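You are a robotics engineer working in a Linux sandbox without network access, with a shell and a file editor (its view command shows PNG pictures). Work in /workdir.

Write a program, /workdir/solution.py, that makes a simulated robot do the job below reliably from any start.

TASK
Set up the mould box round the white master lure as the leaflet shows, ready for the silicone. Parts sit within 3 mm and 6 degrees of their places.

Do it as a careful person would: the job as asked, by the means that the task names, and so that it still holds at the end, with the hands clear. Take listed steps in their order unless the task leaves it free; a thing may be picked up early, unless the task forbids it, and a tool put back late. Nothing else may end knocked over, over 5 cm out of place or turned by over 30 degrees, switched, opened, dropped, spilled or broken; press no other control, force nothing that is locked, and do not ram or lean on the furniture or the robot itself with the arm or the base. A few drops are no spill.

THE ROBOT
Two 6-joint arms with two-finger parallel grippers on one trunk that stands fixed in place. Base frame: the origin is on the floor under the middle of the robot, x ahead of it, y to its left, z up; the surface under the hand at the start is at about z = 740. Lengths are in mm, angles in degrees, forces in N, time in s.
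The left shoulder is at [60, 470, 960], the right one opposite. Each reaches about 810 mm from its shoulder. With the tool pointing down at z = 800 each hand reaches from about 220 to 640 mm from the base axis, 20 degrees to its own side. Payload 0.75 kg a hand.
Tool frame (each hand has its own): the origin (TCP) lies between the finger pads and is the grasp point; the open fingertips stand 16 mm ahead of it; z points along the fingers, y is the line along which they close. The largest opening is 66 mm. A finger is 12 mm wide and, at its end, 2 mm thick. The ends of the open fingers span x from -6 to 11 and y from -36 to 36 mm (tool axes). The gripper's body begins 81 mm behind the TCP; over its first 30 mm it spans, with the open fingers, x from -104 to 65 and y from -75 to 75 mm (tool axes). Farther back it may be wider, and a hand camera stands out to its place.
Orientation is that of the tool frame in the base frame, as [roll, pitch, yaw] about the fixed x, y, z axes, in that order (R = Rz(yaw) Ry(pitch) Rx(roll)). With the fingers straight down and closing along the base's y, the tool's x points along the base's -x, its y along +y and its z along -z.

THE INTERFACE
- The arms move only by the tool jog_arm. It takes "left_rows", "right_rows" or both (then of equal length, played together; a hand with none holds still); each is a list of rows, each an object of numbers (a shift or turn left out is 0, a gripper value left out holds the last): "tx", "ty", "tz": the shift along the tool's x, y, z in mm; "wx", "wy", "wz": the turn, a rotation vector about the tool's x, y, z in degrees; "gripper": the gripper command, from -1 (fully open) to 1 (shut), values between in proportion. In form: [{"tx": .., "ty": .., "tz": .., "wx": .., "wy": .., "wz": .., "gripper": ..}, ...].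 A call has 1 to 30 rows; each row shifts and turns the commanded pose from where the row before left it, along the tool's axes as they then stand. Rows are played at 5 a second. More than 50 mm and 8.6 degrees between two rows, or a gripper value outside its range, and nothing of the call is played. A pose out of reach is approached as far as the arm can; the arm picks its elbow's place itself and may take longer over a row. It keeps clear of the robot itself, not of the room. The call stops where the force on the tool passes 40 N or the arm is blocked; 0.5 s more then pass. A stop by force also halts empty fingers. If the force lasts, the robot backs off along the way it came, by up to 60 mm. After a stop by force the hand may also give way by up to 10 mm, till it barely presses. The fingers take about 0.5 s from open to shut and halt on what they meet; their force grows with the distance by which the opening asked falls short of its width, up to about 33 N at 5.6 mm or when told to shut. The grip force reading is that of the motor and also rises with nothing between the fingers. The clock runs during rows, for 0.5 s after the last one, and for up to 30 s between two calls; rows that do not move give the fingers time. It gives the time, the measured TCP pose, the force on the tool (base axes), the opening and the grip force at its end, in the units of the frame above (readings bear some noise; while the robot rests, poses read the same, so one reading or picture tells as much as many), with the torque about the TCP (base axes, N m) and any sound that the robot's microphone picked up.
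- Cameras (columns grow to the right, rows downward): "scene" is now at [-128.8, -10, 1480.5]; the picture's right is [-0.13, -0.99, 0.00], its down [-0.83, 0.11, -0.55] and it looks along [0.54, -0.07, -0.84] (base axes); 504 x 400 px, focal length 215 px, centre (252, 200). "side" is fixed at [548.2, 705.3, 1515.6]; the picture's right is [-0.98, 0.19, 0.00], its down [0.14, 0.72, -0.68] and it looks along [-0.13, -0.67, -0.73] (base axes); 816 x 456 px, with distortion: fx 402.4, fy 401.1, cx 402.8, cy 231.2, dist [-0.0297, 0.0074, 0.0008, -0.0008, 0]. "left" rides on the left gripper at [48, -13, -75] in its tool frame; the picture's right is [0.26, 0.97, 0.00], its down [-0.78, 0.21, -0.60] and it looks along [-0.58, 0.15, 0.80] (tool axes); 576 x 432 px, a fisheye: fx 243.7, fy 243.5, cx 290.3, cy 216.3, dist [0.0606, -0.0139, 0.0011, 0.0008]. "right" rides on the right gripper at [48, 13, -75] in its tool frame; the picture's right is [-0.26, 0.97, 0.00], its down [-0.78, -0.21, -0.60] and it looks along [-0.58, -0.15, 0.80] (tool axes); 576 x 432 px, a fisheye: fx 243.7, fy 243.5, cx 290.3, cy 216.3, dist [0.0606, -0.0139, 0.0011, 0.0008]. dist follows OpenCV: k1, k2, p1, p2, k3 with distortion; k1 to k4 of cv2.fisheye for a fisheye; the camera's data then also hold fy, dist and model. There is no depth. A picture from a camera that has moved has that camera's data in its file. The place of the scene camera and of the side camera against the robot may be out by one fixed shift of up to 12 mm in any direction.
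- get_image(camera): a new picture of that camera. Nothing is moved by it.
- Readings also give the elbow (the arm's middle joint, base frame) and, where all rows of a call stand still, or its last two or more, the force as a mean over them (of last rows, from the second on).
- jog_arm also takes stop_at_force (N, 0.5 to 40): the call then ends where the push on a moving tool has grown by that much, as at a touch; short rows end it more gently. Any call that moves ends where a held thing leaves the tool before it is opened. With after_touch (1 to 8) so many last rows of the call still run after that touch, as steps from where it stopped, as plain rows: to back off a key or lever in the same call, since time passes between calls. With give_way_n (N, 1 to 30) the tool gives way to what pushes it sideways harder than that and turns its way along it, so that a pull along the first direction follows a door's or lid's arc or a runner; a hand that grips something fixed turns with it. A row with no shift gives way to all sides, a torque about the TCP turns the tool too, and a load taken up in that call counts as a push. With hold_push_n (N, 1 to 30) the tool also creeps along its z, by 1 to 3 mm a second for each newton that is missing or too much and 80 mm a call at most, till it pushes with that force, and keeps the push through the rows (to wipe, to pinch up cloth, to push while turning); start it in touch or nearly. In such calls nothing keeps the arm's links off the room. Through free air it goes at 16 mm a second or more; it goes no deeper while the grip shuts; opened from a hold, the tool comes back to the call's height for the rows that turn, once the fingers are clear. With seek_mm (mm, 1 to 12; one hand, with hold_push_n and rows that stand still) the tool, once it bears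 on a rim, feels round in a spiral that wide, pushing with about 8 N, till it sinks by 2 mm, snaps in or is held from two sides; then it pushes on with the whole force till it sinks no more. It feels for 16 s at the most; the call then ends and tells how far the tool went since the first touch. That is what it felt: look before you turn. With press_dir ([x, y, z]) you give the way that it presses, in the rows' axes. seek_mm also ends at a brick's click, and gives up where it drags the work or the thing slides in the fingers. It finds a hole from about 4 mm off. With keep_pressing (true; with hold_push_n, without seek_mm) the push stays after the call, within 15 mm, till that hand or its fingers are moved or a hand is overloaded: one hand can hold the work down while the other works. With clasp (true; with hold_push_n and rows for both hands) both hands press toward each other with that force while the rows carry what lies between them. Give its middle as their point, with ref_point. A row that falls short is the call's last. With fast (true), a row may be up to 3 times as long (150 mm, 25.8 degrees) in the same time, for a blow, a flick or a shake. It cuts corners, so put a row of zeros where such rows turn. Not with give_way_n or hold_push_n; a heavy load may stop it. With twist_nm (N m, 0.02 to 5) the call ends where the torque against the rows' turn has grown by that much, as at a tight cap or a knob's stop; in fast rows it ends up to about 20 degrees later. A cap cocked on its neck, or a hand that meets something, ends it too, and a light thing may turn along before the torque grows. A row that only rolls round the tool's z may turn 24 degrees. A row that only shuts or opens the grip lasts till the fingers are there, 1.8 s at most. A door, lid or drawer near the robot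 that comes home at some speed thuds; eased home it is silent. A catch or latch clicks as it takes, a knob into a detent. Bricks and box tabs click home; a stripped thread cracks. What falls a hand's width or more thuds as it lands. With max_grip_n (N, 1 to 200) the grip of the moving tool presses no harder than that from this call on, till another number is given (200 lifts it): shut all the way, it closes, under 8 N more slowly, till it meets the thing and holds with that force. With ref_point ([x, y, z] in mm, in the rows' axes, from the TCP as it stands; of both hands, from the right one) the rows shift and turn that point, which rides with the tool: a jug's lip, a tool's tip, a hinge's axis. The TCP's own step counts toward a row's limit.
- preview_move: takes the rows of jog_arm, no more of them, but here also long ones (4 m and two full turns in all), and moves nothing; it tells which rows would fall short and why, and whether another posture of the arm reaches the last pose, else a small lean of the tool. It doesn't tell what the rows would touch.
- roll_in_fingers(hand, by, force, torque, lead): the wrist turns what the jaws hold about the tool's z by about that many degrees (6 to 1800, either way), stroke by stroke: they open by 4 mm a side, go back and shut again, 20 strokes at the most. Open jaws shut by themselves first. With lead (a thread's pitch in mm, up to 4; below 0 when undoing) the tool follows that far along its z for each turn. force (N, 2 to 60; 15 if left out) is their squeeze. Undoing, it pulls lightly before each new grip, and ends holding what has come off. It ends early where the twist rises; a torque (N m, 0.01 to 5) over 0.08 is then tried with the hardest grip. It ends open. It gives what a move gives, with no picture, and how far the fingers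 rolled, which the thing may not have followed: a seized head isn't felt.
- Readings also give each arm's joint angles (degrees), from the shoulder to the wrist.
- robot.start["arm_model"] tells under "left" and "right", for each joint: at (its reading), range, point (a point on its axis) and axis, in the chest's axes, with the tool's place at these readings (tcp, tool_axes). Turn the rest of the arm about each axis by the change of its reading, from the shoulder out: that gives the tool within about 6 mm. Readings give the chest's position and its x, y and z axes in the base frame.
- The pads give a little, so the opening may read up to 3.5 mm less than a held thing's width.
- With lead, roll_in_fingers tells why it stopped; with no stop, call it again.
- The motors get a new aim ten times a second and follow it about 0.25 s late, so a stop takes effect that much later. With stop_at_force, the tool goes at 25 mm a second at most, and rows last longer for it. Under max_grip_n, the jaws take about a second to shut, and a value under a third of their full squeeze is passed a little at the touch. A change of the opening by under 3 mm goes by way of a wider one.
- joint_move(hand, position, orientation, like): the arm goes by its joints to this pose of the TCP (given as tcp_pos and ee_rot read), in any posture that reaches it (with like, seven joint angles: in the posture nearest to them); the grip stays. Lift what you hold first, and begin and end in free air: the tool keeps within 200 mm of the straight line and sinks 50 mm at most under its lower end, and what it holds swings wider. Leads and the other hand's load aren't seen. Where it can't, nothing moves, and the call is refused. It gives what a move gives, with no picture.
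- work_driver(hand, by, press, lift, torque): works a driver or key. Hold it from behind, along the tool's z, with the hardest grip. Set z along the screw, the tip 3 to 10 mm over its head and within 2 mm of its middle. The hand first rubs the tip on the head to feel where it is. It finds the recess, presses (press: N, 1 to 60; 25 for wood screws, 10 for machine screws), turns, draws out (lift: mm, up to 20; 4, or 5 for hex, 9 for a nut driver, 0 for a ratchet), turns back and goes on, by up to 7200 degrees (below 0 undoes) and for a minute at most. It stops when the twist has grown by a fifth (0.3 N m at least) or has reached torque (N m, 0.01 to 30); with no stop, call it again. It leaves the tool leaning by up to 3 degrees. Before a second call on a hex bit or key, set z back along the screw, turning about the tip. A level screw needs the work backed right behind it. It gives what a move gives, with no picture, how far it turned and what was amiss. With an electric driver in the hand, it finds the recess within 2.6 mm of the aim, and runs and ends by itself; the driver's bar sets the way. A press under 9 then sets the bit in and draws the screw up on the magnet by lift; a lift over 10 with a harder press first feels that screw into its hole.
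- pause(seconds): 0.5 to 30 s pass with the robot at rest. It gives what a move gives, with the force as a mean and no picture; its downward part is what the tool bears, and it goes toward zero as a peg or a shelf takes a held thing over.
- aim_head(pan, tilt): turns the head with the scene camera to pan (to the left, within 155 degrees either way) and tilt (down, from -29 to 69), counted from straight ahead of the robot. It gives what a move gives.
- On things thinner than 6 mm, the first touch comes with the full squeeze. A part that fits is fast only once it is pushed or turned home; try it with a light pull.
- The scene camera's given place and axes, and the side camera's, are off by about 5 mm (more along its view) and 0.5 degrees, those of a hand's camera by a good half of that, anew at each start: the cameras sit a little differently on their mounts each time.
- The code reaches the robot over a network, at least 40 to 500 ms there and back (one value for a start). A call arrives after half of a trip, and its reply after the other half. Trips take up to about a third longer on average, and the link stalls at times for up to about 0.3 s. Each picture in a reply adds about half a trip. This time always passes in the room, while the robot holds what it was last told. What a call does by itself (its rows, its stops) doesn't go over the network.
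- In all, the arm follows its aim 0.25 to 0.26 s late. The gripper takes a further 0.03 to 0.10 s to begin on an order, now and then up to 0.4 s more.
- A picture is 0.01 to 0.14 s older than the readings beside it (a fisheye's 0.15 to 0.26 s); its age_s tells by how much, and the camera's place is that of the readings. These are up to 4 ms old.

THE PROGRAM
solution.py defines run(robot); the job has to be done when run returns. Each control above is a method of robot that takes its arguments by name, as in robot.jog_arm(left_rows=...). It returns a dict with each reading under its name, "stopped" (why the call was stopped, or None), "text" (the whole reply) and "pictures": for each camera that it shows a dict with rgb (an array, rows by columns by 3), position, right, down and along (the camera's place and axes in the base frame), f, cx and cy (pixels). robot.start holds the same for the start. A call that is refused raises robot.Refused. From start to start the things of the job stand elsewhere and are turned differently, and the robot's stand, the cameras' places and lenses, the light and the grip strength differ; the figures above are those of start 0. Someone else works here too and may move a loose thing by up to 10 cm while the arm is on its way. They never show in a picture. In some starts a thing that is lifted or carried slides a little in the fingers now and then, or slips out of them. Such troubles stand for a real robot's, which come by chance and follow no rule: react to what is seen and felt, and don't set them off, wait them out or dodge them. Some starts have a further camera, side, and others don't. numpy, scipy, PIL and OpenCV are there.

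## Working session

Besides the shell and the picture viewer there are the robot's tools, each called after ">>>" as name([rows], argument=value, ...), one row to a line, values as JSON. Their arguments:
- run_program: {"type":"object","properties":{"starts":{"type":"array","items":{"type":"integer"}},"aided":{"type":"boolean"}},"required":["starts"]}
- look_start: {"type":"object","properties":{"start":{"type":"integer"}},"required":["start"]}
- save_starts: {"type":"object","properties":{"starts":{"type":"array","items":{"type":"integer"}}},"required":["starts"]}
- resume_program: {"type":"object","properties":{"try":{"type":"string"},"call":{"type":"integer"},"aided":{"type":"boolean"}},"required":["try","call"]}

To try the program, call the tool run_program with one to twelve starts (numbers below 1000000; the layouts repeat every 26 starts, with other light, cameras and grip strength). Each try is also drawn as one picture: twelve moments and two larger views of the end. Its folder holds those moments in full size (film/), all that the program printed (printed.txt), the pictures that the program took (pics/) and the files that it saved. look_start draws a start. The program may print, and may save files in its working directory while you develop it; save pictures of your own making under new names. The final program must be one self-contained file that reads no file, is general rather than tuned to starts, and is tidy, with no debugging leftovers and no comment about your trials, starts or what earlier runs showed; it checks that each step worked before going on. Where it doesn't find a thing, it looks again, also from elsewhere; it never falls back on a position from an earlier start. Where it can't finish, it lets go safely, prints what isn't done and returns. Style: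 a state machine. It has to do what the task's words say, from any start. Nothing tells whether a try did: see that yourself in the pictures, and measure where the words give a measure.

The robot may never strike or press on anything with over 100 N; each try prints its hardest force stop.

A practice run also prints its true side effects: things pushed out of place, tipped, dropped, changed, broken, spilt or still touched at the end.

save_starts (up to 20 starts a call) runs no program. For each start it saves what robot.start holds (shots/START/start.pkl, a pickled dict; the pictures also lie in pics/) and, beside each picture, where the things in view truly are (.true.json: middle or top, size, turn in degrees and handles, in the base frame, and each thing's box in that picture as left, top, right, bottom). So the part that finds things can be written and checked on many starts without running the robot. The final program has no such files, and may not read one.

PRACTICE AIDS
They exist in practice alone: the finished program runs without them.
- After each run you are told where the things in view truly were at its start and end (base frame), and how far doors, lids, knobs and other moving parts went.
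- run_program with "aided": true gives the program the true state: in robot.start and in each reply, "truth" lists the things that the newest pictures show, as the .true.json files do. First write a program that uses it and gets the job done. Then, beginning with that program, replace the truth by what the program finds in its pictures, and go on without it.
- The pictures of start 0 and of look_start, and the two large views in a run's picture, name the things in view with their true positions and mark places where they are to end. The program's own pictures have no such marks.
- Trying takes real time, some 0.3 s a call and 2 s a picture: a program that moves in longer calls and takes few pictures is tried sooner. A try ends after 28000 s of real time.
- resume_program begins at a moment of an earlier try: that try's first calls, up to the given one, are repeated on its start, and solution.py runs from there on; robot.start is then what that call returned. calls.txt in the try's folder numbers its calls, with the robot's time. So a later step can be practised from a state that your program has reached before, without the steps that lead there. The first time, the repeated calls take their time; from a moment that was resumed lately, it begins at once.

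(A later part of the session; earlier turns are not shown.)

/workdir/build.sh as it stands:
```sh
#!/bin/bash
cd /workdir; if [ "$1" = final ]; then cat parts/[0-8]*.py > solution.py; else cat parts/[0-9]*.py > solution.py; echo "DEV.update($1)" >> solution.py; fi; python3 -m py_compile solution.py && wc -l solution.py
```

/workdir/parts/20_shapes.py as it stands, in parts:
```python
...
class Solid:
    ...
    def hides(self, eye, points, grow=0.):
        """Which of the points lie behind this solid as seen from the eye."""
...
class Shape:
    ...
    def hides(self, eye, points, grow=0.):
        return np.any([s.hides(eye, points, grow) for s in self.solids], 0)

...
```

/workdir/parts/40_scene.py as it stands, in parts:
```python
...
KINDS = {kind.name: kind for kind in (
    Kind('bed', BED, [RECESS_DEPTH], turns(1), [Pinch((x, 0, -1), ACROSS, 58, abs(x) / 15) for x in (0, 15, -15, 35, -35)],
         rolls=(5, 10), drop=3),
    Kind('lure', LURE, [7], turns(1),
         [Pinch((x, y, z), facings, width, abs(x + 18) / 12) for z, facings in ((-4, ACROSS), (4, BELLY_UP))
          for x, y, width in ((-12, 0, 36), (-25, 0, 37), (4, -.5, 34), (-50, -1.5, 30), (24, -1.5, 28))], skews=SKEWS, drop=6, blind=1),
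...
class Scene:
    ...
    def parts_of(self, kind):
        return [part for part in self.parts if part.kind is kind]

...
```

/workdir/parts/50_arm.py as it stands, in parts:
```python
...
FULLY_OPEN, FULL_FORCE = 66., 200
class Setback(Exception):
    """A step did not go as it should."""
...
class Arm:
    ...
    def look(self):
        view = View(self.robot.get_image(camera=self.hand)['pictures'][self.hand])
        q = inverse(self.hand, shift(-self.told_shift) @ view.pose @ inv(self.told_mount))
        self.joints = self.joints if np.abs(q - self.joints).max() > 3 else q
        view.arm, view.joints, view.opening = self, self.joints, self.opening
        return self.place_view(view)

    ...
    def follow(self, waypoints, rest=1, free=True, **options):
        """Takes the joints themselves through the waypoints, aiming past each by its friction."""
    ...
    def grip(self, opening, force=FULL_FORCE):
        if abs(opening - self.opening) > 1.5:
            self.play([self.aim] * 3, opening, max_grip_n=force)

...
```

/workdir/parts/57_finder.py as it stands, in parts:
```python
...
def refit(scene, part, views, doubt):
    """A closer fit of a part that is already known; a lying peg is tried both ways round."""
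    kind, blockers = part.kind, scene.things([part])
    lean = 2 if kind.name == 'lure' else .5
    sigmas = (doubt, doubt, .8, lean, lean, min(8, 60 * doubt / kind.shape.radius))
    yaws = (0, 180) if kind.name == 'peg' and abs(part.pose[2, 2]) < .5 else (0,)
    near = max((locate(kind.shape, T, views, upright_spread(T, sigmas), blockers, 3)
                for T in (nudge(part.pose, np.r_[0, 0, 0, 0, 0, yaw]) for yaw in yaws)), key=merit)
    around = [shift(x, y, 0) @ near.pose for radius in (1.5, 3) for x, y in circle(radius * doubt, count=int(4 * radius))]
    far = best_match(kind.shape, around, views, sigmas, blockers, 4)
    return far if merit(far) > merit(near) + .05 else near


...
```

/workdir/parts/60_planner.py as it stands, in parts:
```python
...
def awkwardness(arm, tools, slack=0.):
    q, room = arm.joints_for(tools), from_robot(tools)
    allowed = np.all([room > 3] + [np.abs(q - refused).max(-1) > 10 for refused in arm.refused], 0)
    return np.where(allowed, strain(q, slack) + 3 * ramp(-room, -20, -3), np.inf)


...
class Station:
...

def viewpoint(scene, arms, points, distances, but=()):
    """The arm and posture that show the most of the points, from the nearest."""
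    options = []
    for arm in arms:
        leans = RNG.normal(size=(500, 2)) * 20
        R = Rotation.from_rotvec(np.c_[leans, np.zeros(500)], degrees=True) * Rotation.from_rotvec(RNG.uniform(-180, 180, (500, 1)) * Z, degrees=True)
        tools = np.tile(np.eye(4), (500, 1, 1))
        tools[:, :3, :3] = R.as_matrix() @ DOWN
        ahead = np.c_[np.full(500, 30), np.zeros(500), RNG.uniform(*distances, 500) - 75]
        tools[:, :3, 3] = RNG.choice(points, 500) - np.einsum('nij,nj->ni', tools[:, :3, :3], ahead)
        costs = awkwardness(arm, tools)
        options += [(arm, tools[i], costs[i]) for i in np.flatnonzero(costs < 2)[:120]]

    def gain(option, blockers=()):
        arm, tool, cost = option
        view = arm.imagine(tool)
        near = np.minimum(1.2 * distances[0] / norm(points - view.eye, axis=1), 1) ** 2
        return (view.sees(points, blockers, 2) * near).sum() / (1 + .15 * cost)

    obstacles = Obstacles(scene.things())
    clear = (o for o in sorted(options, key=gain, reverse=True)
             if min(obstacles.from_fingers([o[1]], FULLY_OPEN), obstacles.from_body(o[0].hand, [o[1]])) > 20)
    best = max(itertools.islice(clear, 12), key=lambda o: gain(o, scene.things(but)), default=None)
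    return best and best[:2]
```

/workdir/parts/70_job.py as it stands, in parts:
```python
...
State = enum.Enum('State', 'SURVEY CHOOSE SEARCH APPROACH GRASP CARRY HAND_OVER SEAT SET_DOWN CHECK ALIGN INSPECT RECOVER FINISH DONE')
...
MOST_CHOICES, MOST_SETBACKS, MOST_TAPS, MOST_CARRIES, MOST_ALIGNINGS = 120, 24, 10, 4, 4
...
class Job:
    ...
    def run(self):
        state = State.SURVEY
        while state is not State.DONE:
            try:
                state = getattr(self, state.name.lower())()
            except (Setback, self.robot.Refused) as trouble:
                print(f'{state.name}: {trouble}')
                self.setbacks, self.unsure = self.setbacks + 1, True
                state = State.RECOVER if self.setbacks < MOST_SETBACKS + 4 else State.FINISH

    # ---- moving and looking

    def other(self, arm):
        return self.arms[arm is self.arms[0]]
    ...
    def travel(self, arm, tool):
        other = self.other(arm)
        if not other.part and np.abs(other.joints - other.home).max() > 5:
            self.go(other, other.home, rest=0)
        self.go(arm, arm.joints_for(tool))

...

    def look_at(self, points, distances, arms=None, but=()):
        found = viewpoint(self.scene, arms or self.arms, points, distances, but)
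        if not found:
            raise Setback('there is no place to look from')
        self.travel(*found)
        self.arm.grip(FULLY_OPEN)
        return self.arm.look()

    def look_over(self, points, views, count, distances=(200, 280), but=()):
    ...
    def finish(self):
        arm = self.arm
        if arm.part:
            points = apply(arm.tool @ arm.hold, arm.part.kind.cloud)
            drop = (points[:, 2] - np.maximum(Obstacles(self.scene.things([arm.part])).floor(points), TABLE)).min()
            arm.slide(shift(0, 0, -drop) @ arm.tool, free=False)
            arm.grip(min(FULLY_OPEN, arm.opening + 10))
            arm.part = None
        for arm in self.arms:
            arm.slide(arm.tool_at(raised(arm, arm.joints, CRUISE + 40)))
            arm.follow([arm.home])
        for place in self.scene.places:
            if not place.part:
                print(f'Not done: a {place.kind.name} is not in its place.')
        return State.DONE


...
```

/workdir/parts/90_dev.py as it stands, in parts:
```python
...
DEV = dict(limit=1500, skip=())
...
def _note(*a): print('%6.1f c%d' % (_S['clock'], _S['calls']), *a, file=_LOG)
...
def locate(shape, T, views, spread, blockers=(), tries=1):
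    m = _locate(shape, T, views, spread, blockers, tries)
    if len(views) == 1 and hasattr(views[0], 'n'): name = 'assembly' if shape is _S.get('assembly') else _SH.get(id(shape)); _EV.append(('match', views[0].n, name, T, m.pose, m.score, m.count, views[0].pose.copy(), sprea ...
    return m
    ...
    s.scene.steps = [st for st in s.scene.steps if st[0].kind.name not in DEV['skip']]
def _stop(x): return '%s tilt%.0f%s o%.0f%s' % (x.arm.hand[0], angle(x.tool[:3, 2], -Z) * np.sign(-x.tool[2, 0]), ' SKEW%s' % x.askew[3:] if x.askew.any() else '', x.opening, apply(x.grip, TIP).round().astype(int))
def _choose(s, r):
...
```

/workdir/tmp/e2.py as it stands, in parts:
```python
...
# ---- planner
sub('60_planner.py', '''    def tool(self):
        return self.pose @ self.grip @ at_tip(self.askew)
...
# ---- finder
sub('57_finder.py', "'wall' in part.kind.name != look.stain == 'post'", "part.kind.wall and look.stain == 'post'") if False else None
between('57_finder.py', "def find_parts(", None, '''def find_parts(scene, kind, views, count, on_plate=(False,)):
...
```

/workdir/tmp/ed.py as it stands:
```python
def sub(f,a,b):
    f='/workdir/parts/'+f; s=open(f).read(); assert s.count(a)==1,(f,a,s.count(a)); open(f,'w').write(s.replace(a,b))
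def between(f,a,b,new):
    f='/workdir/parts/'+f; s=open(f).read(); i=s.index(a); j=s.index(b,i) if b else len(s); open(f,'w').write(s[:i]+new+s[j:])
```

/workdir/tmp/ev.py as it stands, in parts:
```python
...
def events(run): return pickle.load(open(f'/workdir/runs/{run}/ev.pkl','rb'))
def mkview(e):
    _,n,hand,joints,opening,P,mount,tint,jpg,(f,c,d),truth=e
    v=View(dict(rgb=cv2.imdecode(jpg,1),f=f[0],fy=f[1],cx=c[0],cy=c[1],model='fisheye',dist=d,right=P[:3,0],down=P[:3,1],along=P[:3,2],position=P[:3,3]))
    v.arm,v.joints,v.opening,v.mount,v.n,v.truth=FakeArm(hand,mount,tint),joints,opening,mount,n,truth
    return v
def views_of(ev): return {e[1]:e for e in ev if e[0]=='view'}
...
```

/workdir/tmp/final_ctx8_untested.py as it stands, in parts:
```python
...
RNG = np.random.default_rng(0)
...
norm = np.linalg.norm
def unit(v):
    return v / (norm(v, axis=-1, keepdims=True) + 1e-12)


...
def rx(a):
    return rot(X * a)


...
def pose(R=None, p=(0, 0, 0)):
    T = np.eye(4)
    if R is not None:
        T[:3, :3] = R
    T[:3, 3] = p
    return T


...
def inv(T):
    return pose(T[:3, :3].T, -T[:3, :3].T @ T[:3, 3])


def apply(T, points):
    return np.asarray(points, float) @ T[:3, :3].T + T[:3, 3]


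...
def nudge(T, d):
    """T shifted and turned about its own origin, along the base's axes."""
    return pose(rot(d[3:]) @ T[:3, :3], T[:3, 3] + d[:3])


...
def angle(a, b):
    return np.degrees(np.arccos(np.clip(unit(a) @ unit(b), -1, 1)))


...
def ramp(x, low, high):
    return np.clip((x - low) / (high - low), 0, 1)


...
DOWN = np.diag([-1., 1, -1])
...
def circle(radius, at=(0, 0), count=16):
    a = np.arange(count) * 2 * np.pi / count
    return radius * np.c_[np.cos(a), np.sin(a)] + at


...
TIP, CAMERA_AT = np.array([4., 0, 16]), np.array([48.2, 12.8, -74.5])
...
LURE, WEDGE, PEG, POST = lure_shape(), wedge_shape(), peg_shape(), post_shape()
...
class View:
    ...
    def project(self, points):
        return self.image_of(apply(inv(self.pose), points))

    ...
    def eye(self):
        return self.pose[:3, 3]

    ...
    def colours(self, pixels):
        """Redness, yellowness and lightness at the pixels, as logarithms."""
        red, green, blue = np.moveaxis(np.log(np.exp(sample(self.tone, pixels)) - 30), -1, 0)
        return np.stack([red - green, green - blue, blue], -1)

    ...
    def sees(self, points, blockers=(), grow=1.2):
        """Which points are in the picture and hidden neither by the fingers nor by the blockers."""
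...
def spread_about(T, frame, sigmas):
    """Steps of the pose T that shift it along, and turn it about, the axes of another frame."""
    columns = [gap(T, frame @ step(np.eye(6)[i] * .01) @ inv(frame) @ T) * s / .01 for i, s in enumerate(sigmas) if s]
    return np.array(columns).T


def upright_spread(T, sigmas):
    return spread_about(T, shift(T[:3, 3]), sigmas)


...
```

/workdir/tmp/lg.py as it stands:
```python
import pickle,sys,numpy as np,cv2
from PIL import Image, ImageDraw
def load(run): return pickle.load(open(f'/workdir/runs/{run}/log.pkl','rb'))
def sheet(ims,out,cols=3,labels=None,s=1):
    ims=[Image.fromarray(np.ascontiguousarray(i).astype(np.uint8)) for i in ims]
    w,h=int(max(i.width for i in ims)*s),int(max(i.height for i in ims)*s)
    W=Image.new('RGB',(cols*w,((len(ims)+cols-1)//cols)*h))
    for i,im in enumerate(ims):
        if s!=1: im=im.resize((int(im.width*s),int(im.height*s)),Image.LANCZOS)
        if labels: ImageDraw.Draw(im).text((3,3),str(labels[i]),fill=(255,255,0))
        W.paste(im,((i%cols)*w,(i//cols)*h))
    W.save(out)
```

View /workdir/tmp/a.png

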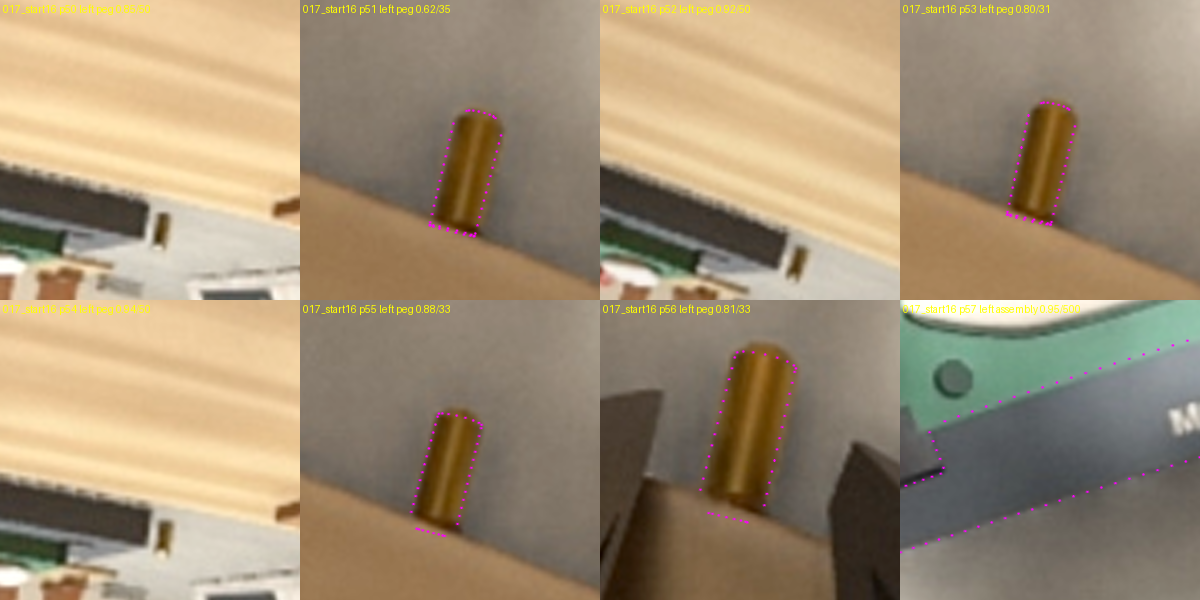

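```bash
cd /workdir && cat tmp/lib.py | head -60; python3 - <<'E'
import json,glob,collections
for s in range(26):
    ts={}
    for f in glob.glob(f'shots/{s}/pics/*.true.json'):
        d=json.load(open(f)); d=d if isinstance(d,list) else d.get('things',d)
        for t in d: ts[(t['name'],tuple(t['centre']))]=t
    odd=[(t['name'],t['centre'],t['tilt'],t.get('turn')) for t in ts.values() if t.get('tilt',0)>8 and 'leaflet' not in t['name']]
    print(s,odd)
print(list(ts.values())[3])
E
```

```text
import glob,os,sys,pickle,time
sys.path.insert(0,'/workdir/tmp')
for _f in sorted(glob.glob('/workdir/parts/[0-8]*.py')): exec(compile(open(_f).read(),_f,'exec'))
from lg import load,sheet
np.set_printoptions(suppress=True,linewidth=200,precision=2)
def reading(r,h): return pose(Rotation.from_euler('xyz', r[h + '_ee_rot'], degrees=True).as_matrix(), r[h + '_tcp_pos'])
def draw(v,items,z=2,im=None,col=(255,0,255),blockers=(),gam=.8):
    if im is None: im=cv2.resize((255*(v.rgb/255.)**gam).astype(np.uint8),None,fx=z,fy=z,interpolation=cv2.INTER_CUBIC)
    for shape,T in items:
        for p in Edges(v,shape,T,blockers,3000).pixels: cv2.circle(im,tuple(np.round(((p+.5)*z-.5)*16).astype(int)),10,col,-1,cv2.LINE_AA,4)
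    return im
def crop(im,uv,r,z):
    M=np.array([[z,0,(r-uv[0])*z],[0,z,(r-uv[1])*z]],float); return cv2.warpAffine(im,M,(int(2*r*z),int(2*r*z)),flags=cv2.INTER_CUBIC)
def zoom(v,items,at,r,size=340,blockers=(),gam=.8):
    uv=v.project(np.array(at,float)); z=size/2/r; im=crop((255*(v.rgb/255.)**gam).astype(np.uint8),uv,r,z)
    for k,(shape,T) in enumerate(items):
        for p in Edges(v,shape,T,blockers,3000).pixels: cv2.circle(im,tuple(np.round((p-uv+r)*z*16).astype(int)),10,[(255,0,255),(0,255,255),(0,255,0),(255,255,0)][k%4],-1,cv2.LINE_AA,4)
    return im
0 [('grooved corner post', [651.0, -303.0, 750.0], 90, None)]
1 [('grooved corner post', [386.0, -252.0, 753.0], 90, None), ('grooved corner post', [498.0, -565.0, 750.0], 90, None)]
2 [('grooved corner post', [659.0, -424.0, 750.0], 90, None), ('grooved corner post', [467.0, -534.0, 750.0], 90, None)]
3 [('grooved corner post', [642.0, -354.0, 750.0], 90, None), ('grooved corner post', [432.0, -211.0, 750.0], 90, None)]
4 [('master lure', [511.0, 365.0, 752.0], 12, None), ('grooved corner post', [420.0, -241.0, 750.0], 90, None)]
5 []
6 []
7 []
8 [('grooved corner post', [481.0, -522.0, 750.0], 90, None)]
9 [('grooved corner post', [672.0, -307.0, 750.0], 90, None)]
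10 [('grooved corner post', [264.0, -452.0, 750.0], 90, None)]
11 [('brass key peg', [558.0, 404.0, 744.0], 90, None), ('grooved corner post', [654.0, -444.0, 750.0], 90, None)]
12 []
13 [('grooved corner post', [628.0, -183.0, 750.0], 90, None)]
14 [('parting bed', [352.0, 280.0, 756.0], 17, None), ('grooved corner post', [708.0, -395.0, 750.0], 90, None)]
15 []
16 [('brass key peg', [424.0, 406.0, 744.0], 90, None), ('grooved corner post', [688.0, -435.0, 750.0], 90, None)]
17 [('grooved corner post', [574.0, -204.0, 753.0], 90, None)]
18 [('brass key peg', [276.0, 298.0, 744.0], 90, None), ('grooved corner post', [653.0, -383.0, 750.0], 90, None)]
19 []
20 [('grooved corner post', [653.0, -494.0, 750.0], 90, None), ('grooved corner post', [261.0, -504.0, 750.0], 90, None)]
21 [('grooved corner post', [674.0, -365.0, 750.0], 90, None)]
22 [('parting bed', [407.0, 273.0, 756.0], 12, None), ('sprue wedge', [575.0, 339.0, 754.0], 24, None), ('grooved corner post', [751.0, -320.0, 750.0], 90, None)]
23 [('grooved corner post', [631.0, -249.0, 750.0], 90, None)]
24 [('grooved corner post', [367.0, -509.0, 750.0], 90, None), ('grooved corner post', [729.0, -291.0, 750.0], 90, None)]
25 [('grooved corner post', [431.0, -576.0, 750.0], 90, None)]
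{'name': 'sprue wedge', 'centre': [554.0, 80.0, 750.0], 'size': [28.0, 20.0, 19.0], 'yaw': 116.0, 'tilt': 0, 'foot_top_z': [740.0, 759.0], 'box': [271, 221, 289, 237]}
```

```bash
cd /workdir && cat > tmp/pg.py <<'E'
from ev import *
rows=[]
for run in sorted(glob.glob('/workdir/runs/01[57]_start*')):
    run=os.path.basename(run)
    try: ev=events(run)
    except Exception: continue
    V=views_of(ev); best={}
    for e in ev:
        if e[0]=='match' and e[2]=='peg' and e[1] in V and (e[1] not in best or e[5]*e[6]/(e[6]+15)>best[e[1]][5]*best[e[1]][6]/(best[e[1]][6]+15)): best[e[1]]=e
    for n,e in best.items():
        v=mkview(V[n]); T=v.pose@inv(e[7])@e[4]; d=norm(T[:3,3]-v.eye)
        if d>170 or e[5]<.6: continue
        if T[2,3]>770 and T[2,3]<783: continue
        out=[]
        for F in (np.eye(4),pose(rx(180))):
            m=locate(PEG,T@F,[v],spread_about(T@F,T@F,(.7,.7,.7,1.5,1.5,0)),(),3); out+=[m.score,m.count]
        rows.append((run,n,d,angle(T[:3,2],v.eye-T[:3,3]),T[2,2],v.opening,*out))
for r in sorted(rows,key=lambda r:(r[5]<12,r[3])): print('%s p%d d%.0f a%.0f up%.1f o%.0f  %.2f/%d  %.2f/%d'%r, '  %.2f'%(r[6]-r[8]))
E
cd tmp && python3 pg.py | awk 'NR%2==0 || /up-?0\.[0-4]/' | cut -c1-80 | head -90
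```

```text
015_start18 p85 d155 a3 up1.0 o19  0.91/56  0.94/45   -0.03
015_start18 p77 d153 a3 up1.0 o18  0.81/56  0.89/45   -0.08
015_start18 p93 d155 a3 up1.0 o19  0.70/56  0.67/44   0.03
015_start17 p67 d143 a4 up1.0 o19  0.87/56  0.83/46   0.05
015_start22 p110 d137 a4 up1.0 o18  0.77/56  0.86/45   -0.09
015_start22 p118 d139 a4 up1.0 o18  0.79/56  0.86/46   -0.08
015_start24 p90 d145 a4 up1.0 o66  0.97/56  0.82/47   0.14
015_start1 p84 d146 a5 up1.0 o66  0.96/56  0.86/46   0.11
015_start22 p88 d138 a5 up1.0 o18  0.76/56  0.79/47   -0.03
015_start22 p134 d142 a5 up1.0 o66  0.88/56  0.81/46   0.07
015_start22 p129 d134 a6 up1.0 o66  0.87/58  0.59/48   0.28
015_start22 p135 d98 a7 up1.0 o25  0.92/57  0.72/47   0.20
015_start1 p85 d102 a7 up1.0 o24  0.91/57  0.83/47   0.07
015_start22 p130 d95 a7 up1.0 o25  0.70/58  0.68/47   0.02
017_start6 p68 d142 a8 up1.0 o66  0.91/57  0.65/48   0.26
015_start22 p89 d140 a8 up1.0 o66  0.69/57  0.74/48   -0.05
015_start22 p66 d141 a8 up1.0 o66  0.97/58  0.69/48   0.28
015_start22 p98 d143 a9 up1.0 o66  0.72/57  0.72/48   0.00
015_start22 p111 d141 a9 up1.0 o66  1.00/57  1.00/48   0.00
015_start22 p75 d139 a9 up1.0 o66  1.00/58  0.96/49   0.04
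015_start18 p72 d107 a11 up1.0 o24  0.85/58  0.76/49   0.09
015_start18 p89 d108 a11 up1.0 o24  0.77/58  0.75/49   0.03
015_start16 p56 d147 a11 up1.0 o66  0.81/58  0.84/49   -0.03
017_start9 p45 d101 a12 up1.0 o24  0.89/58  0.72/49   0.17
017_start3 p63 d106 a12 up1.0 o24  0.61/58  0.68/49   -0.07
015_start22 p99 d97 a12 up1.0 o24  0.93/58  0.84/49   0.09
015_start22 p90 d98 a12 up1.0 o24  0.82/58  0.73/48   0.09
015_start22 p107 d97 a12 up1.0 o25  0.94/57  0.86/48   0.08
015_start18 p66 d104 a13 up-0.0 o24  0.62/58  0.76/49   -0.14
015_start24 p56 d102 a16 up1.0 o24  0.81/58  0.78/49   0.03
015_start16 p42 d102 a16 up-0.0 o25  0.78/57  0.78/49   0.00
015_start24 p75 d140 a17 up1.0 o18  0.80/58  0.65/49   0.15
017_start16 p63 d104 a18 up0.0 o24  0.74/57  0.70/49   0.04
015_start17 p83 d143 a18 up1.0 o66  0.72/58  0.52/50   0.19
017_start16 p85 d145 a18 up1.0 o66  0.61/58  0.60/49   0.01
015_start1 p96 d147 a19 up1.0 o66  0.88/58  0.83/50   0.05
017_start6 p91 d147 a20 up1.0 o66  0.80/58  0.79/49   0.01
015_start1 p50 d141 a20 up1.0 o66  0.74/58  0.62/49   0.12
015_start1 p103 d148 a21 up1.0 o66  0.70/57  0.89/49   -0.18
017_start9 p66 d144 a21 up1.0 o66  0.67/57  0.56/50   0.11
015_start16 p62 d138 a22 up1.0 o66  0.86/58  0.86/49   0.00
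015_start24 p96 d137 a23 up1.0 o66  0.62/58  0.54/50   0.08
015_start1 p55 d139 a24 up1.0 o66  0.90/58  0.67/49   0.23
015_start13 p61 d143 a25 up1.0 o66  0.94/58  0.80/49   0.14
017_start11 p64 d106 a25 up-0.0 o18  0.72/58  0.65/49   0.06
017_start16 p86 d103 a26 up1.0 o24  0.70/58  0.71/49   -0.01
017_start11 p78 d144 a26 up1.0 o66  0.65/58  0.54/49   0.11
015_start1 p104 d108 a27 up1.0 o25  0.71/57  0.80/49   -0.09
015_start17 p78 d105 a27 up1.0 o25  0.65/58  0.72/49   -0.08
015_start1 p97 d107 a28 up1.0 o24  0.78/57  0.67/49   0.11
017_start16 p69 d138 a28 up1.0 o66  0.73/58  0.58/50   0.15
015_start13 p55 d140 a29 up1.0 o66  0.96/58  0.86/50   0.10
015_start16 p63 d99 a30 up1.0 o24  0.75/56  0.74/49   0.00
015_start11 p156 d140 a31 up1.0 o66  0.50/58  0.36/50   0.14
015_start11 p124 d123 a31 up-0.0 o66  0.80/56  0.64/49   0.16
017_start3 p69 d138 a31 up1.0 o66  0.68/56  0.70/50   -0.02
015_start13 p49 d135 a31 up1.0 o66  0.74/57  0.81/50   -0.07
015_start22 p141 d105 a32 up1.0 o24  0.80/55  0.70/50   0.11
017_start11 p86 d102 a32 up1.0 o25  0.75/55  0.66/49   0.09
015_start18 p65 d121 a33 up0.0 o66  0.82/56  0.72/51   0.10
015_start11 p168 d145 a34 up1.0 o66  0.53/56  0.32/52   0.21
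015_start24 p97 d98 a35 up1.0 o24  0.58/54  0.56/52   0.03
015_start11 p162 d146 a35 up1.0 o66  0.48/55  0.30/54   0.18
015_start16 p41 d124 a36 up0.0 o66  0.86/55  0.73/53   0.13
017_start16 p62 d125 a36 up-0.0 o66  0.90/55  0.82/52   0.07
017_start11 p70 d138 a39 up1.0 o66  0.65/54  0.59/54   0.06
015_start24 p84 d132 a39 up1.0 o66  0.76/54  0.77/54   -0.02
015_start17 p41 d133 a40 up1.0 o66  0.77/54  0.70/53   0.07
015_start22 p121 d136 a40 up1.0 o66  0.80/53  0.75/54   0.05
015_start18 p111 d106 a41 up1.0 o24  0.76/54  0.79/54   -0.03
017_start11 p63 d133 a42 up-0.0 o18  0.66/53  0.54/51   0.11
015_start18 p60 d108 a44 up0.0 o24  0.84/53  0.72/51   0.12
015_start18 p105 d102 a44 up1.0 o24  0.82/53  0.68/53   0.14
015_start13 p50 d101 a45 up1.0 o24  0.76/52  0.76/54   0.01
015_start13 p41 d125 a46 up1.0 o66  0.77/53  0.66/52   0.10
015_start1 p91 d102 a47 up1.0 o24  0.57/53  0.52/53   0.05
017_start11 p56 d110 a48 up-0.0 o24  0.57/53  0.50/53   0.06
017_start6 p63 d130 a49 up1.0 o66  0.79/53  0.64/52   0.15
015_start11 p148 d109 a52 up1.0 o24  0.80/52  0.67/51   0.12
015_start24 p85 d101 a56 up1.0 o24  0.73/51  0.71/52   0.02
015_start22 p122 d104 a56 up1.0 o24  0.74/52  0.65/53   0.09
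015_start18 p59 d144 a57 up0.0 o66  0.75/52  0.67/53   0.08
017_start11 p55 d148 a60 up-0.0 o66  0.74/52  0.69/53   0.05
015_start13 p42 d101 a66 up1.0 o24  0.91/50  0.78/51   0.14
015_start22 p62 d96 a70 up1.0 o24  0.76/51  0.73/52   0.04
017_start11 p62 d146 a83 up0.0 o14  1.00/10  0.64/10   0.36
017_start16 p56 d107 a84 up-0.0 o24  0.46/42  0.57/42   -0.11
015_start18 p64 d145 a85 up-0.0 o66  0.83/49  0.75/44   0.08
017_start16 p55 d148 a86 up-0.0 o66  0.76/42  0.84/42   -0.08
017_start11 p60 d148 a94 up-0.0 o14  1.00/10  0.89/8   0.11
```

```bash
cd /workdir && sed -n '/^class Solid/,/^def crease/p' parts/20_shapes.py | head -90; cat > tmp/pg2.py <<'E'
from ev import *
REV=pose(rx(180))
def dome_evidence(T, view, blockers=(), dbg=None):
    eye = apply(inv(T), view.eye)
    s, t = np.meshgrid(np.arange(-14, 14.1, .25), np.arange(-8, 8.1, .25))
    points = s[..., None] * Z + t[..., None] * unit(np.cross(Z, eye))
    yellow = view.colours(view.project(apply(T, points)))[..., 1]
    inside, outside = np.median(yellow[(abs(s) < 8) & (abs(t) < 3.5)]), np.median(yellow[abs(t) > 6])
    brass = (ramp(yellow, outside, inside) - .5) * view.sees(apply(T, points).reshape(-1, 3), blockers, 0).reshape(s.shape)
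    behind = (eye + 1.3 * (points - eye))[8:-8, 8:-8]
    masks = [PEG.hides(eye * k, behind.reshape(-1, 3) * k, 0).reshape(behind.shape[:2]) for k in (1, (1, -1, -1))]
    fits = [cv2.matchTemplate(brass.astype(np.float32), m.astype(np.float32), cv2.TM_CCORR).max() / 16 for m in masks]
    if dbg is not None: dbg.append(np.vstack([brass+.5, np.pad(masks[0],8), np.pad(masks[1],8)]))
    return fits[0] - fits[1], inside, outside
if __name__=='__main__':
  rows=[]
  for run in sorted(glob.glob('/workdir/runs/01[57]_start*')):
    run=os.path.basename(run)
    try: ev=events(run)
    except Exception: continue
    V=views_of(ev); best={}
    for e in ev:
        if e[0]=='match' and e[2]=='peg' and e[1] in V and (e[1] not in best or e[5]*e[6]/(e[6]+15)>best[e[1]][5]*best[e[1]][6]/(best[e[1]][6]+15)): best[e[1]]=e
    for n,e in best.items():
        v=mkview(V[n]); T=v.pose@inv(e[7])@e[4]; d=norm(T[:3,3]-v.eye); a=angle(T[:3,2],v.eye-T[:3,3])
        if d>190 or e[5]<.6 or e[6]<20 or not 40<a<140 or v.opening<12: continue
        if T[2,3]>770 and T[2,3]<783: continue
        dbg=[]; rows.append((run,n,d,a,T[2,2],v.opening,*dome_evidence(T,v,(),dbg),dbg[0]))
  rows.sort(key=lambda r:-r[3])
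  for r in rows[:44]: print('%s p%d d%.0f a%.0f up%.1f o%.0f  %.2f in %.2f out %.2f'%r[:-1])
  sheet([np.dstack([(r[-1]*255).astype(np.uint8)]*3) for r in rows[:24]],'/workdir/tmp/a.png',12,['%s p%d'%(r[0][9:],r[1]) for r in rows[:24]])
E
cd tmp && python3 pg2.py
```

```text
class Solid:
    """A convex piece of a shape."""

    def __init__(self, points):
        hull = ConvexHull(np.asarray(points, float))
        self.planes = np.unique(hull.equations.round(4), axis=0)
        self.points = hull.points[hull.vertices]
        self.middle = (self.points.min(0) + self.points.max(0)) / 2
        self.radius = norm(self.points - self.middle, axis=1).max()

    def distance(self, points):
        return (points @ self.planes[:, :3].T + self.planes[:, 3]).max(-1)

    def hides(self, eye, points, grow=0.):
        """Which of the points lie behind this solid as seen from the eye."""
        hidden = np.zeros(len(points), bool)
        near = norm(np.cross(unit(points - eye), self.middle - eye), axis=1) < self.radius + 3 * abs(grow)
        if near.any():
            a = self.planes[:, :3] @ eye + self.planes[:, 3] - grow
            b = points[near] @ self.planes[:, :3].T + self.planes[:, 3] - grow
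            t = a / (a - b + 1e-12)
            enter = np.where(a > 0, np.where(b < 0, t, 9), 0).max(1)
            hidden[near] = enter < np.where((a <= 0) & (b > 0), t, 1).min(1)
        return hidden


def block(xs, ys, zs):
    return Solid(list(itertools.product(xs, ys, zs)))


def rectangle(x, y, at=(0, 0)):
    return np.array([(x, -y), (x, y), (-x, y), (-x, -y)], float) + at


def circle(radius, at=(0, 0), count=16):
    a = np.arange(count) * 2 * np.pi / count
    return radius * np.c_[np.cos(a), np.sin(a)] + at


def crease(a, b, face, other, spacing=2.5):
015_start18 p56 d134 a139 up0.0 o66  -0.87 in 0.99 out 0.04
017_start6 p67 d136 a137 up0.0 o19  0.48 in 1.05 out 0.14
017_start11 p59 d145 a127 up-0.0 o18  -0.48 in 1.04 out 0.10
017_start3 p50 d142 a123 up-0.0 o66  -0.17 in 0.86 out 0.08
015_start18 p63 d145 a122 up0.0 o19  -0.34 in 0.91 out 0.02
015_start18 p55 d145 a121 up-0.0 o66  -0.44 in 0.95 out 0.04
015_start18 p57 d146 a120 up0.0 o66  -0.26 in 0.91 out 0.03
017_start16 p51 d144 a97 up-0.0 o66  1.02 in 1.17 out 0.12
017_start16 p49 d147 a97 up-0.0 o66  0.66 in 1.16 out 0.12
017_start16 p53 d147 a96 up-0.0 o66  1.02 in 1.15 out 0.13
017_start16 p55 d148 a86 up-0.0 o66  -0.48 in 1.12 out 0.13
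015_start18 p64 d145 a85 up-0.0 o66  -0.33 in 0.98 out 0.05
017_start16 p56 d107 a84 up-0.0 o24  -0.86 in 1.19 out 0.12
015_start22 p62 d96 a70 up1.0 o24  -0.81 in 1.11 out 0.10
017_start6 p64 d105 a66 up1.0 o24  0.28 in 1.13 out 0.15
015_start13 p42 d101 a66 up1.0 o24  -0.27 in 1.05 out 0.11
017_start24 p55 d101 a65 up1.0 o24  1.07 in 1.45 out 0.40
017_start11 p55 d148 a60 up-0.0 o66  0.09 in 0.98 out 0.13
015_start18 p59 d144 a57 up0.0 o66  0.50 in 0.91 out 0.03
015_start22 p122 d104 a56 up1.0 o24  0.08 in 1.04 out 0.10
015_start17 p42 d102 a56 up1.0 o25  1.02 in 1.06 out 0.12
015_start24 p85 d101 a56 up1.0 o24  1.06 in 1.41 out 0.37
015_start16 p47 d101 a55 up1.0 o24  1.47 in 1.00 out 0.11
015_start11 p148 d109 a52 up1.0 o24  0.39 in 1.32 out 0.11
017_start11 p71 d110 a51 up1.0 o25  0.35 in 1.23 out 0.13
017_start6 p63 d130 a49 up1.0 o66  0.15 in 1.03 out 0.15
015_start22 p61 d121 a49 up1.0 o66  0.60 in 1.01 out 0.10
017_start11 p56 d110 a48 up-0.0 o24  0.62 in 1.08 out 0.15
017_start6 p78 d102 a47 up1.0 o24  0.30 in 0.92 out 0.14
015_start1 p91 d102 a47 up1.0 o24  0.73 in 1.31 out 0.12
017_start24 p54 d128 a47 up1.0 o66  0.23 in 1.35 out 0.35
015_start13 p41 d125 a46 up1.0 o66  0.63 in 1.01 out 0.12
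015_start17 p72 d99 a46 up1.0 o24  0.78 in 0.98 out 0.11
015_start13 p50 d101 a45 up1.0 o24  0.47 in 1.00 out 0.11
017_start3 p51 d101 a45 up1.0 o25  0.23 in 1.04 out 0.08
015_start18 p105 d102 a44 up1.0 o24  0.36 in 0.92 out 0.05
015_start18 p60 d108 a44 up0.0 o24  0.10 in 0.92 out 0.03
017_start11 p63 d133 a42 up-0.0 o18  0.02 in 1.16 out 0.11
017_start3 p78 d102 a42 up1.0 o24  0.11 in 1.01 out 0.08
015_start18 p111 d106 a41 up1.0 o24  0.25 in 0.95 out 0.05
015_start13 p56 d104 a41 up1.0 o24  0.26 in 1.40 out 0.32
```

View /workdir/tmp/a.png

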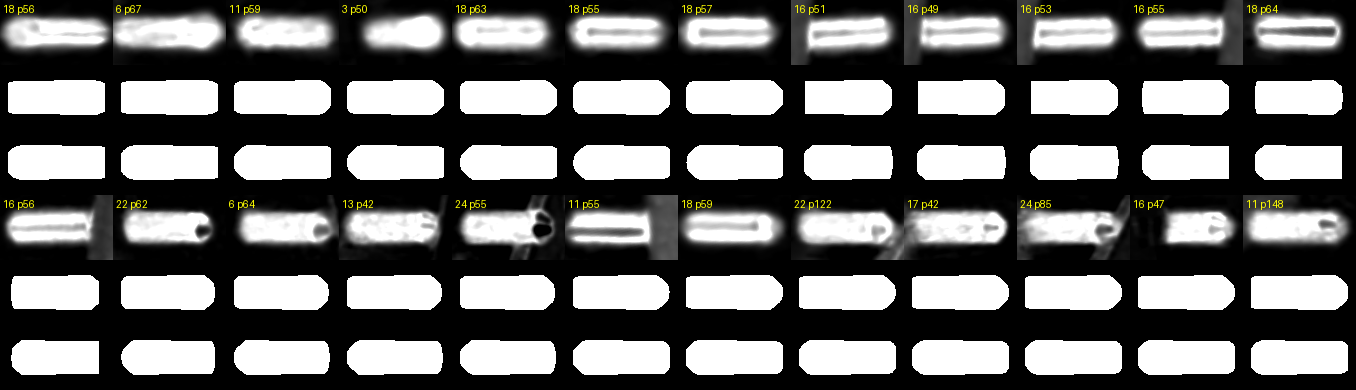

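```bash
cd /workdir && cat > tmp/pg3.py <<'E'
from ev import *
ims,labs=[],[]
for run,ns in [('015_start18',(55,56,57,59,60,63,64)),('017_start16',(51,56,62)),('017_start11',(55,56,59)),('015_start22',(62,122)),('017_start24',(55,)),('017_start6',(64,67)),('015_start13',(42,)),('015_start17',(42,)),('017_start3',(50,))]:
    ev=events(run); V=views_of(ev)
    for n in ns:
        e=max((e for e in ev if e[0]=='match' and e[1]==n and e[2]=='peg'),key=lambda e:e[5]*e[6]/(e[6]+15))
        v=mkview(V[n]); T=v.pose@inv(e[7])@e[4]; eye=apply(inv(T),v.eye)
        s,t=np.meshgrid(np.arange(-16,16.1,1/7),np.arange(-9,9.1,1/7))
        px=v.project(apply(T,s[...,None]*Z+t[...,None]*unit(np.cross(Z,eye)))).astype(np.float32)
        ims.append((255*(cv2.remap(v.rgb,px[...,0],px[...,1],cv2.INTER_CUBIC)/255.)**.7).astype(np.uint8)); labs.append('%s p%d a%.0f d%.0f'%(run[9:],n,angle(eye,Z),norm(eye)))
sheet(ims,'/workdir/tmp/a.png',6,labs)
E
cd tmp && python3 pg3.py
```

```text
(no output)
```

View /workdir/tmp/a.png

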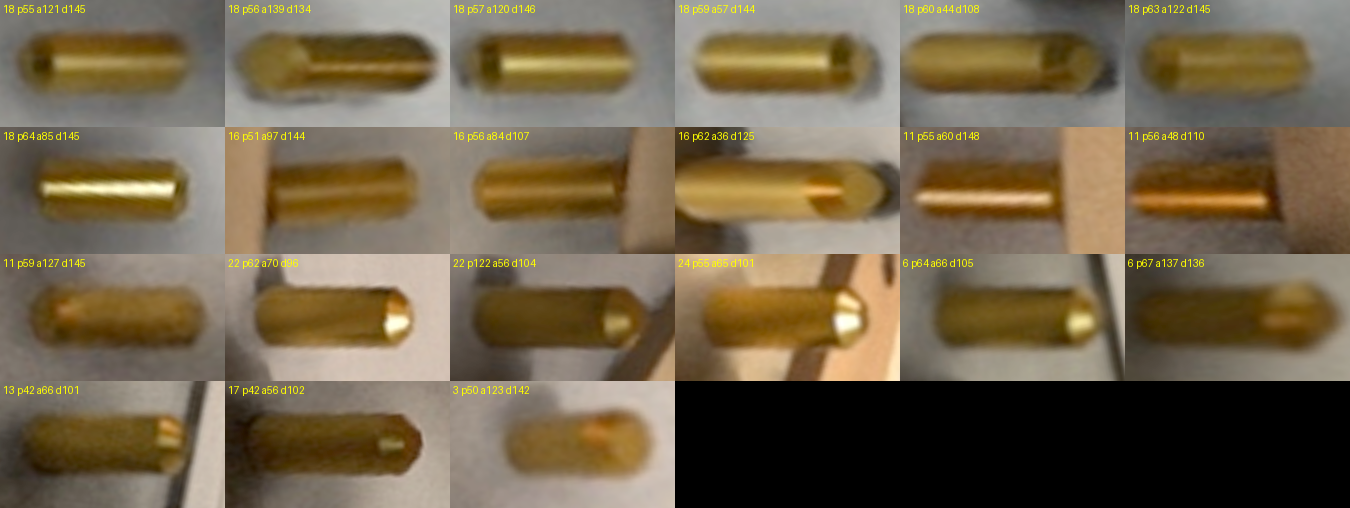

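```bash
cd /workdir && cat tmp/ed.py && cat > tmp/e1.py <<'E'
from ed import *
P='/workdir/parts/'
between(P+'60_planner.py','def viewpoint(','    def gain(','''def viewpoint(scene, arms, points, distances, but=(), facing=None, count=3000):
    """The arm and posture that show the most of the points, from the nearest; if they face a way, from that side."""
    options = []
    for arm in arms:
        leans = Rotation.from_rotvec(RNG.normal(size=(count, 3)) * (20, 20, 0), degrees=True)
        tools = np.tile(np.eye(4), (count, 1, 1))
        tools[:, :3, :3] = (leans * Rotation.from_rotvec(RNG.uniform(-180, 180, (count, 1)) * Z, degrees=True)).as_matrix() @ DOWN
        ahead = np.c_[np.full(count, 30 if facing is None else -15), np.zeros(count), RNG.uniform(*distances, count) - 75]
        tools[:, :3, 3] = RNG.choice(points, count) - np.einsum('nij,nj->ni', tools[:, :3, :3], ahead)
        costs = awkwardness(arm, tools)
        if facing is not None:
            costs += 8 * ramp(np.einsum('nij,nj->ni', tools[:, :3, :3], unit(ahead - CAMERA_AT)) @ facing, -.85, -.55)
        options += [(arm, tools[i], costs[i]) for i in np.flatnonzero(costs < (2 if facing is None else 5))[:120]]

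''')
sub(P+'70_job.py','''    def look_at(self, points, distances, arms=None, but=()):
        found = viewpoint(self.scene, arms or self.arms, points, distances, but)
        if not found:
            raise Setback('there is no place to look from')
        self.travel(*found)
        self.arm.grip(FULLY_OPEN)
        return self.arm.look()
''','''    def look_from(self, arm, tool):
        self.travel(arm, tool)
        arm.grip(FULLY_OPEN)
        return arm.look()

    def look_at(self, points, distances, arms=None, but=()):
        found = viewpoint(self.scene, arms or self.arms, points, distances, but)
        if not found:
            raise Setback('there is no place to look from')
        return self.look_from(*found)
''')
sub(P+'70_job.py','''            except (Setback, self.robot.Refused) as trouble:
                print(f'{state.name}: {trouble}')
                self.setbacks, self.unsure = self.setbacks + 1, True
                state = State.RECOVER if self.setbacks < MOST_SETBACKS + 4 else State.FINISH
''','''            except (Setback, self.robot.Refused) as trouble:
                print(f'{state.name}: {trouble}')
                self.setbacks, self.unsure = self.setbacks + 1, True
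                state = State.DONE if state is State.FINISH else State.RECOVER if self.setbacks < MOST_SETBACKS + 4 else State.FINISH
        for place in self.scene.places:
            if not place.part:
                print(f'Not done: a {place.kind.name} is not in its place.')
''')
sub(P+'70_job.py','''            arm.follow([arm.home])
        for place in self.scene.places:
            if not place.part:
                print(f'Not done: a {place.kind.name} is not in its place.')
        return State.DONE''','''            arm.follow([arm.home])
        return State.DONE''')
sub(P+'90_dev.py','''def _stop(x):''','''    for p in s.scene.parts_of(KINDS['peg']):
        if abs(p.pose[2, 2]) < .5 and DEV.get('pegs'):
            for k in range(8):
                end = (1, -1)[k % 2]; found = viewpoint(s.scene, s.arms, apply(p.pose, np.c_[circle(2), np.full(16, end * 11)]), (115, 135), [p], end * p.pose[:3, 2])
                if found:
                    v = s.look_from(*found); m = refit(s.scene, p, [v], 2); _note('PEGVIEW p%d' % v.n, end, angle(v.eye - p.pose[:3, 3], end * p.pose[:3, 2]), norm(v.eye - p.pose[:3, 3]), m.score, m.pose[:3, 2] @ p.pose[:3, 2])
                else: _note('PEGVIEW none', end)
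def _stop(x):''')
sub(P+'57_finder.py','''    near = max((locate(kind.shape, T, views, upright_spread(T, sigmas), blockers, 3)
                for T in (nudge(part.pose, np.r_[0, 0, 0, 0, 0, yaw]) for yaw in yaws)), key=merit)
''','''    near = locate(kind.shape, part.pose, views, upright_spread(part.pose, sigmas), blockers, 3)
''')
sub(P+'57_finder.py','''    yaws = (0, 180) if kind.name == 'peg' and abs(part.pose[2, 2]) < .5 else (0,)
''','')
sub(P+'57_finder.py','A closer fit of a part that is already known; a lying peg is tried both ways round.','A closer fit of a part that is already known.')
E
cd tmp && python3 e1.py && cd .. && ./build.sh "limit=1400,pegs=1"
```

```text
def sub(f,a,b):
    f='/workdir/parts/'+f; s=open(f).read(); assert s.count(a)==1,(f,a,s.count(a)); open(f,'w').write(s.replace(a,b))
def between(f,a,b,new):
    f='/workdir/parts/'+f; s=open(f).read(); i=s.index(a); j=s.index(b,i) if b else len(s); open(f,'w').write(s[:i]+new+s[j:])Traceback (most recent call last):
  File "/workdir/tmp/e1.py", line 3, in <module>
    between(P+'60_planner.py','def viewpoint(','    def gain(','''def viewpoint(scene, arms, points, distances, but=(), facing=None, count=3000):
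    ~~~~~~~^^^^^^^^^^^^^^^^^^^^^^^^^^^^^^^^^^^^^^^^^^^^^^^^^^^^^^^^^^^^^^^^^^^^^^^^^^^^^^^^^^^^^^^^^^^^^^^^^^^^^^^^^^^^^^^^^^^^^^^^^^^^^^^^^^^^^^
        """The arm and posture that show the most of the points, from the nearest; if they face a way, from that side."""
        ^^^^^^^^^^^^^^^^^^^^^^^^^^^^^^^^^^^^^^^^^^^^^^^^^^^^^^^^^^^^^^^^^^^^^^^^^^^^^^^^^^^^^^^^^^^^^^^^^^^^^^^^^^^^^^^^^
    ...<11 lines>...
    
    
    ''')
    ^^^^
  File "/workdir/tmp/ed.py", line 4, in between
    f='/workdir/parts/'+f; s=open(f).read(); i=s.index(a); j=s.index(b,i) if b else len(s); open(f,'w').write(s[:i]+new+s[j:])
                             ~~~~^^^
FileNotFoundError: [Errno 2] No such file or directory: '/workdir/parts//workdir/parts/60_planner.py'
```

```bash
cd /workdir/tmp && sed -i "s#^P='/workdir/parts/'#P=''#" e1.py && python3 e1.py && cd .. && ./build.sh "limit=1400,pegs=1"
cat tmp/p1.py | head -30
```

```text
2337 solution.py
from off import *
import json
from scipy.spatial.transform import Rotation
def truth(s):
    T={}
    for c in ['side','scene','left','right']:
        for t in json.load(open(f'/workdir/shots/{s}/pics/000_{c}.true.json'))['things']: T[(t['name'],tuple(t['centre']))]=t
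    return list(T.values())
KN={'parting bed':'bed','master lure':'lure','sprue wedge':'wedge','brass key peg':'peg','grooved corner post':'post','long mould wall':'long wall','short mould wall':'short wall'}
def tpose(t): return pose(rz(t['yaw'])@(ry(90) if t['tilt']>60 else np.eye(3)),t['centre'])
def scene_of(s):
    T=truth(s); sc=Scene(); pl=[t for t in T if t['name']=='mould plate'][0]
    if os.path.exists('fix%d.pkl'%s):
        F=pickle.load(open('fix%d.pkl'%s,'rb')); sc.fixtures|={n:(dict(LANDMARKS,room=ROOM,leaflet=LEAFLET)[n],F[n][1]) for n in F}
    else:
        L=[t for t in T if 'long' in t['name']]; L.sort(key=lambda t:t['centre'][0]); y=L[0]['yaw']+90
        sc.fixtures|={'room':(ROOM,shift(247,-720,740)),'walls board':(WALLS_BOARD,pose(rz(y),(*L[0]['centre'][:2],749))@shift(-50,0,0))}
    sc.fixtures['plate']=(PLATE,pose(rz(pl['yaw']),(*pl['centre'][:2],TABLE+PLATE_TOP)))
    sc.parts=[Part(KN[t['name']],tpose(t)) for t in T if t['name'] in KN]
    return sc
def desc(x):
    d=apply(x.grip,TIP); return '%s%d@%d'%(x.arm.hand[0],angle(x.grip[:3,2],-Z)*np.sign(-x.grip[0,2]+1e-9),d[0])+('s%.0f'%norm(x.askew) if x.askew.any() else '')
def carry_out(sc,arms,e):
    """follows an errand as the job would; returns a description"""
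    part,place,stop=e.part,e.place,e.take; txt=desc(stop); passed=e.passed
    if e.spot is not None: part.pose=e.spot; return txt+'v',False
    around=Obstacles(sc.things([part]))
    for _ in range(3):
        direct=not passed and Station(part.kind,sc.seats(place),[stop.arm],around,LEAVING,stop).cheapest()
        if direct: part.pose=direct.pose; part.place,place.part=place,part; return txt,True
```

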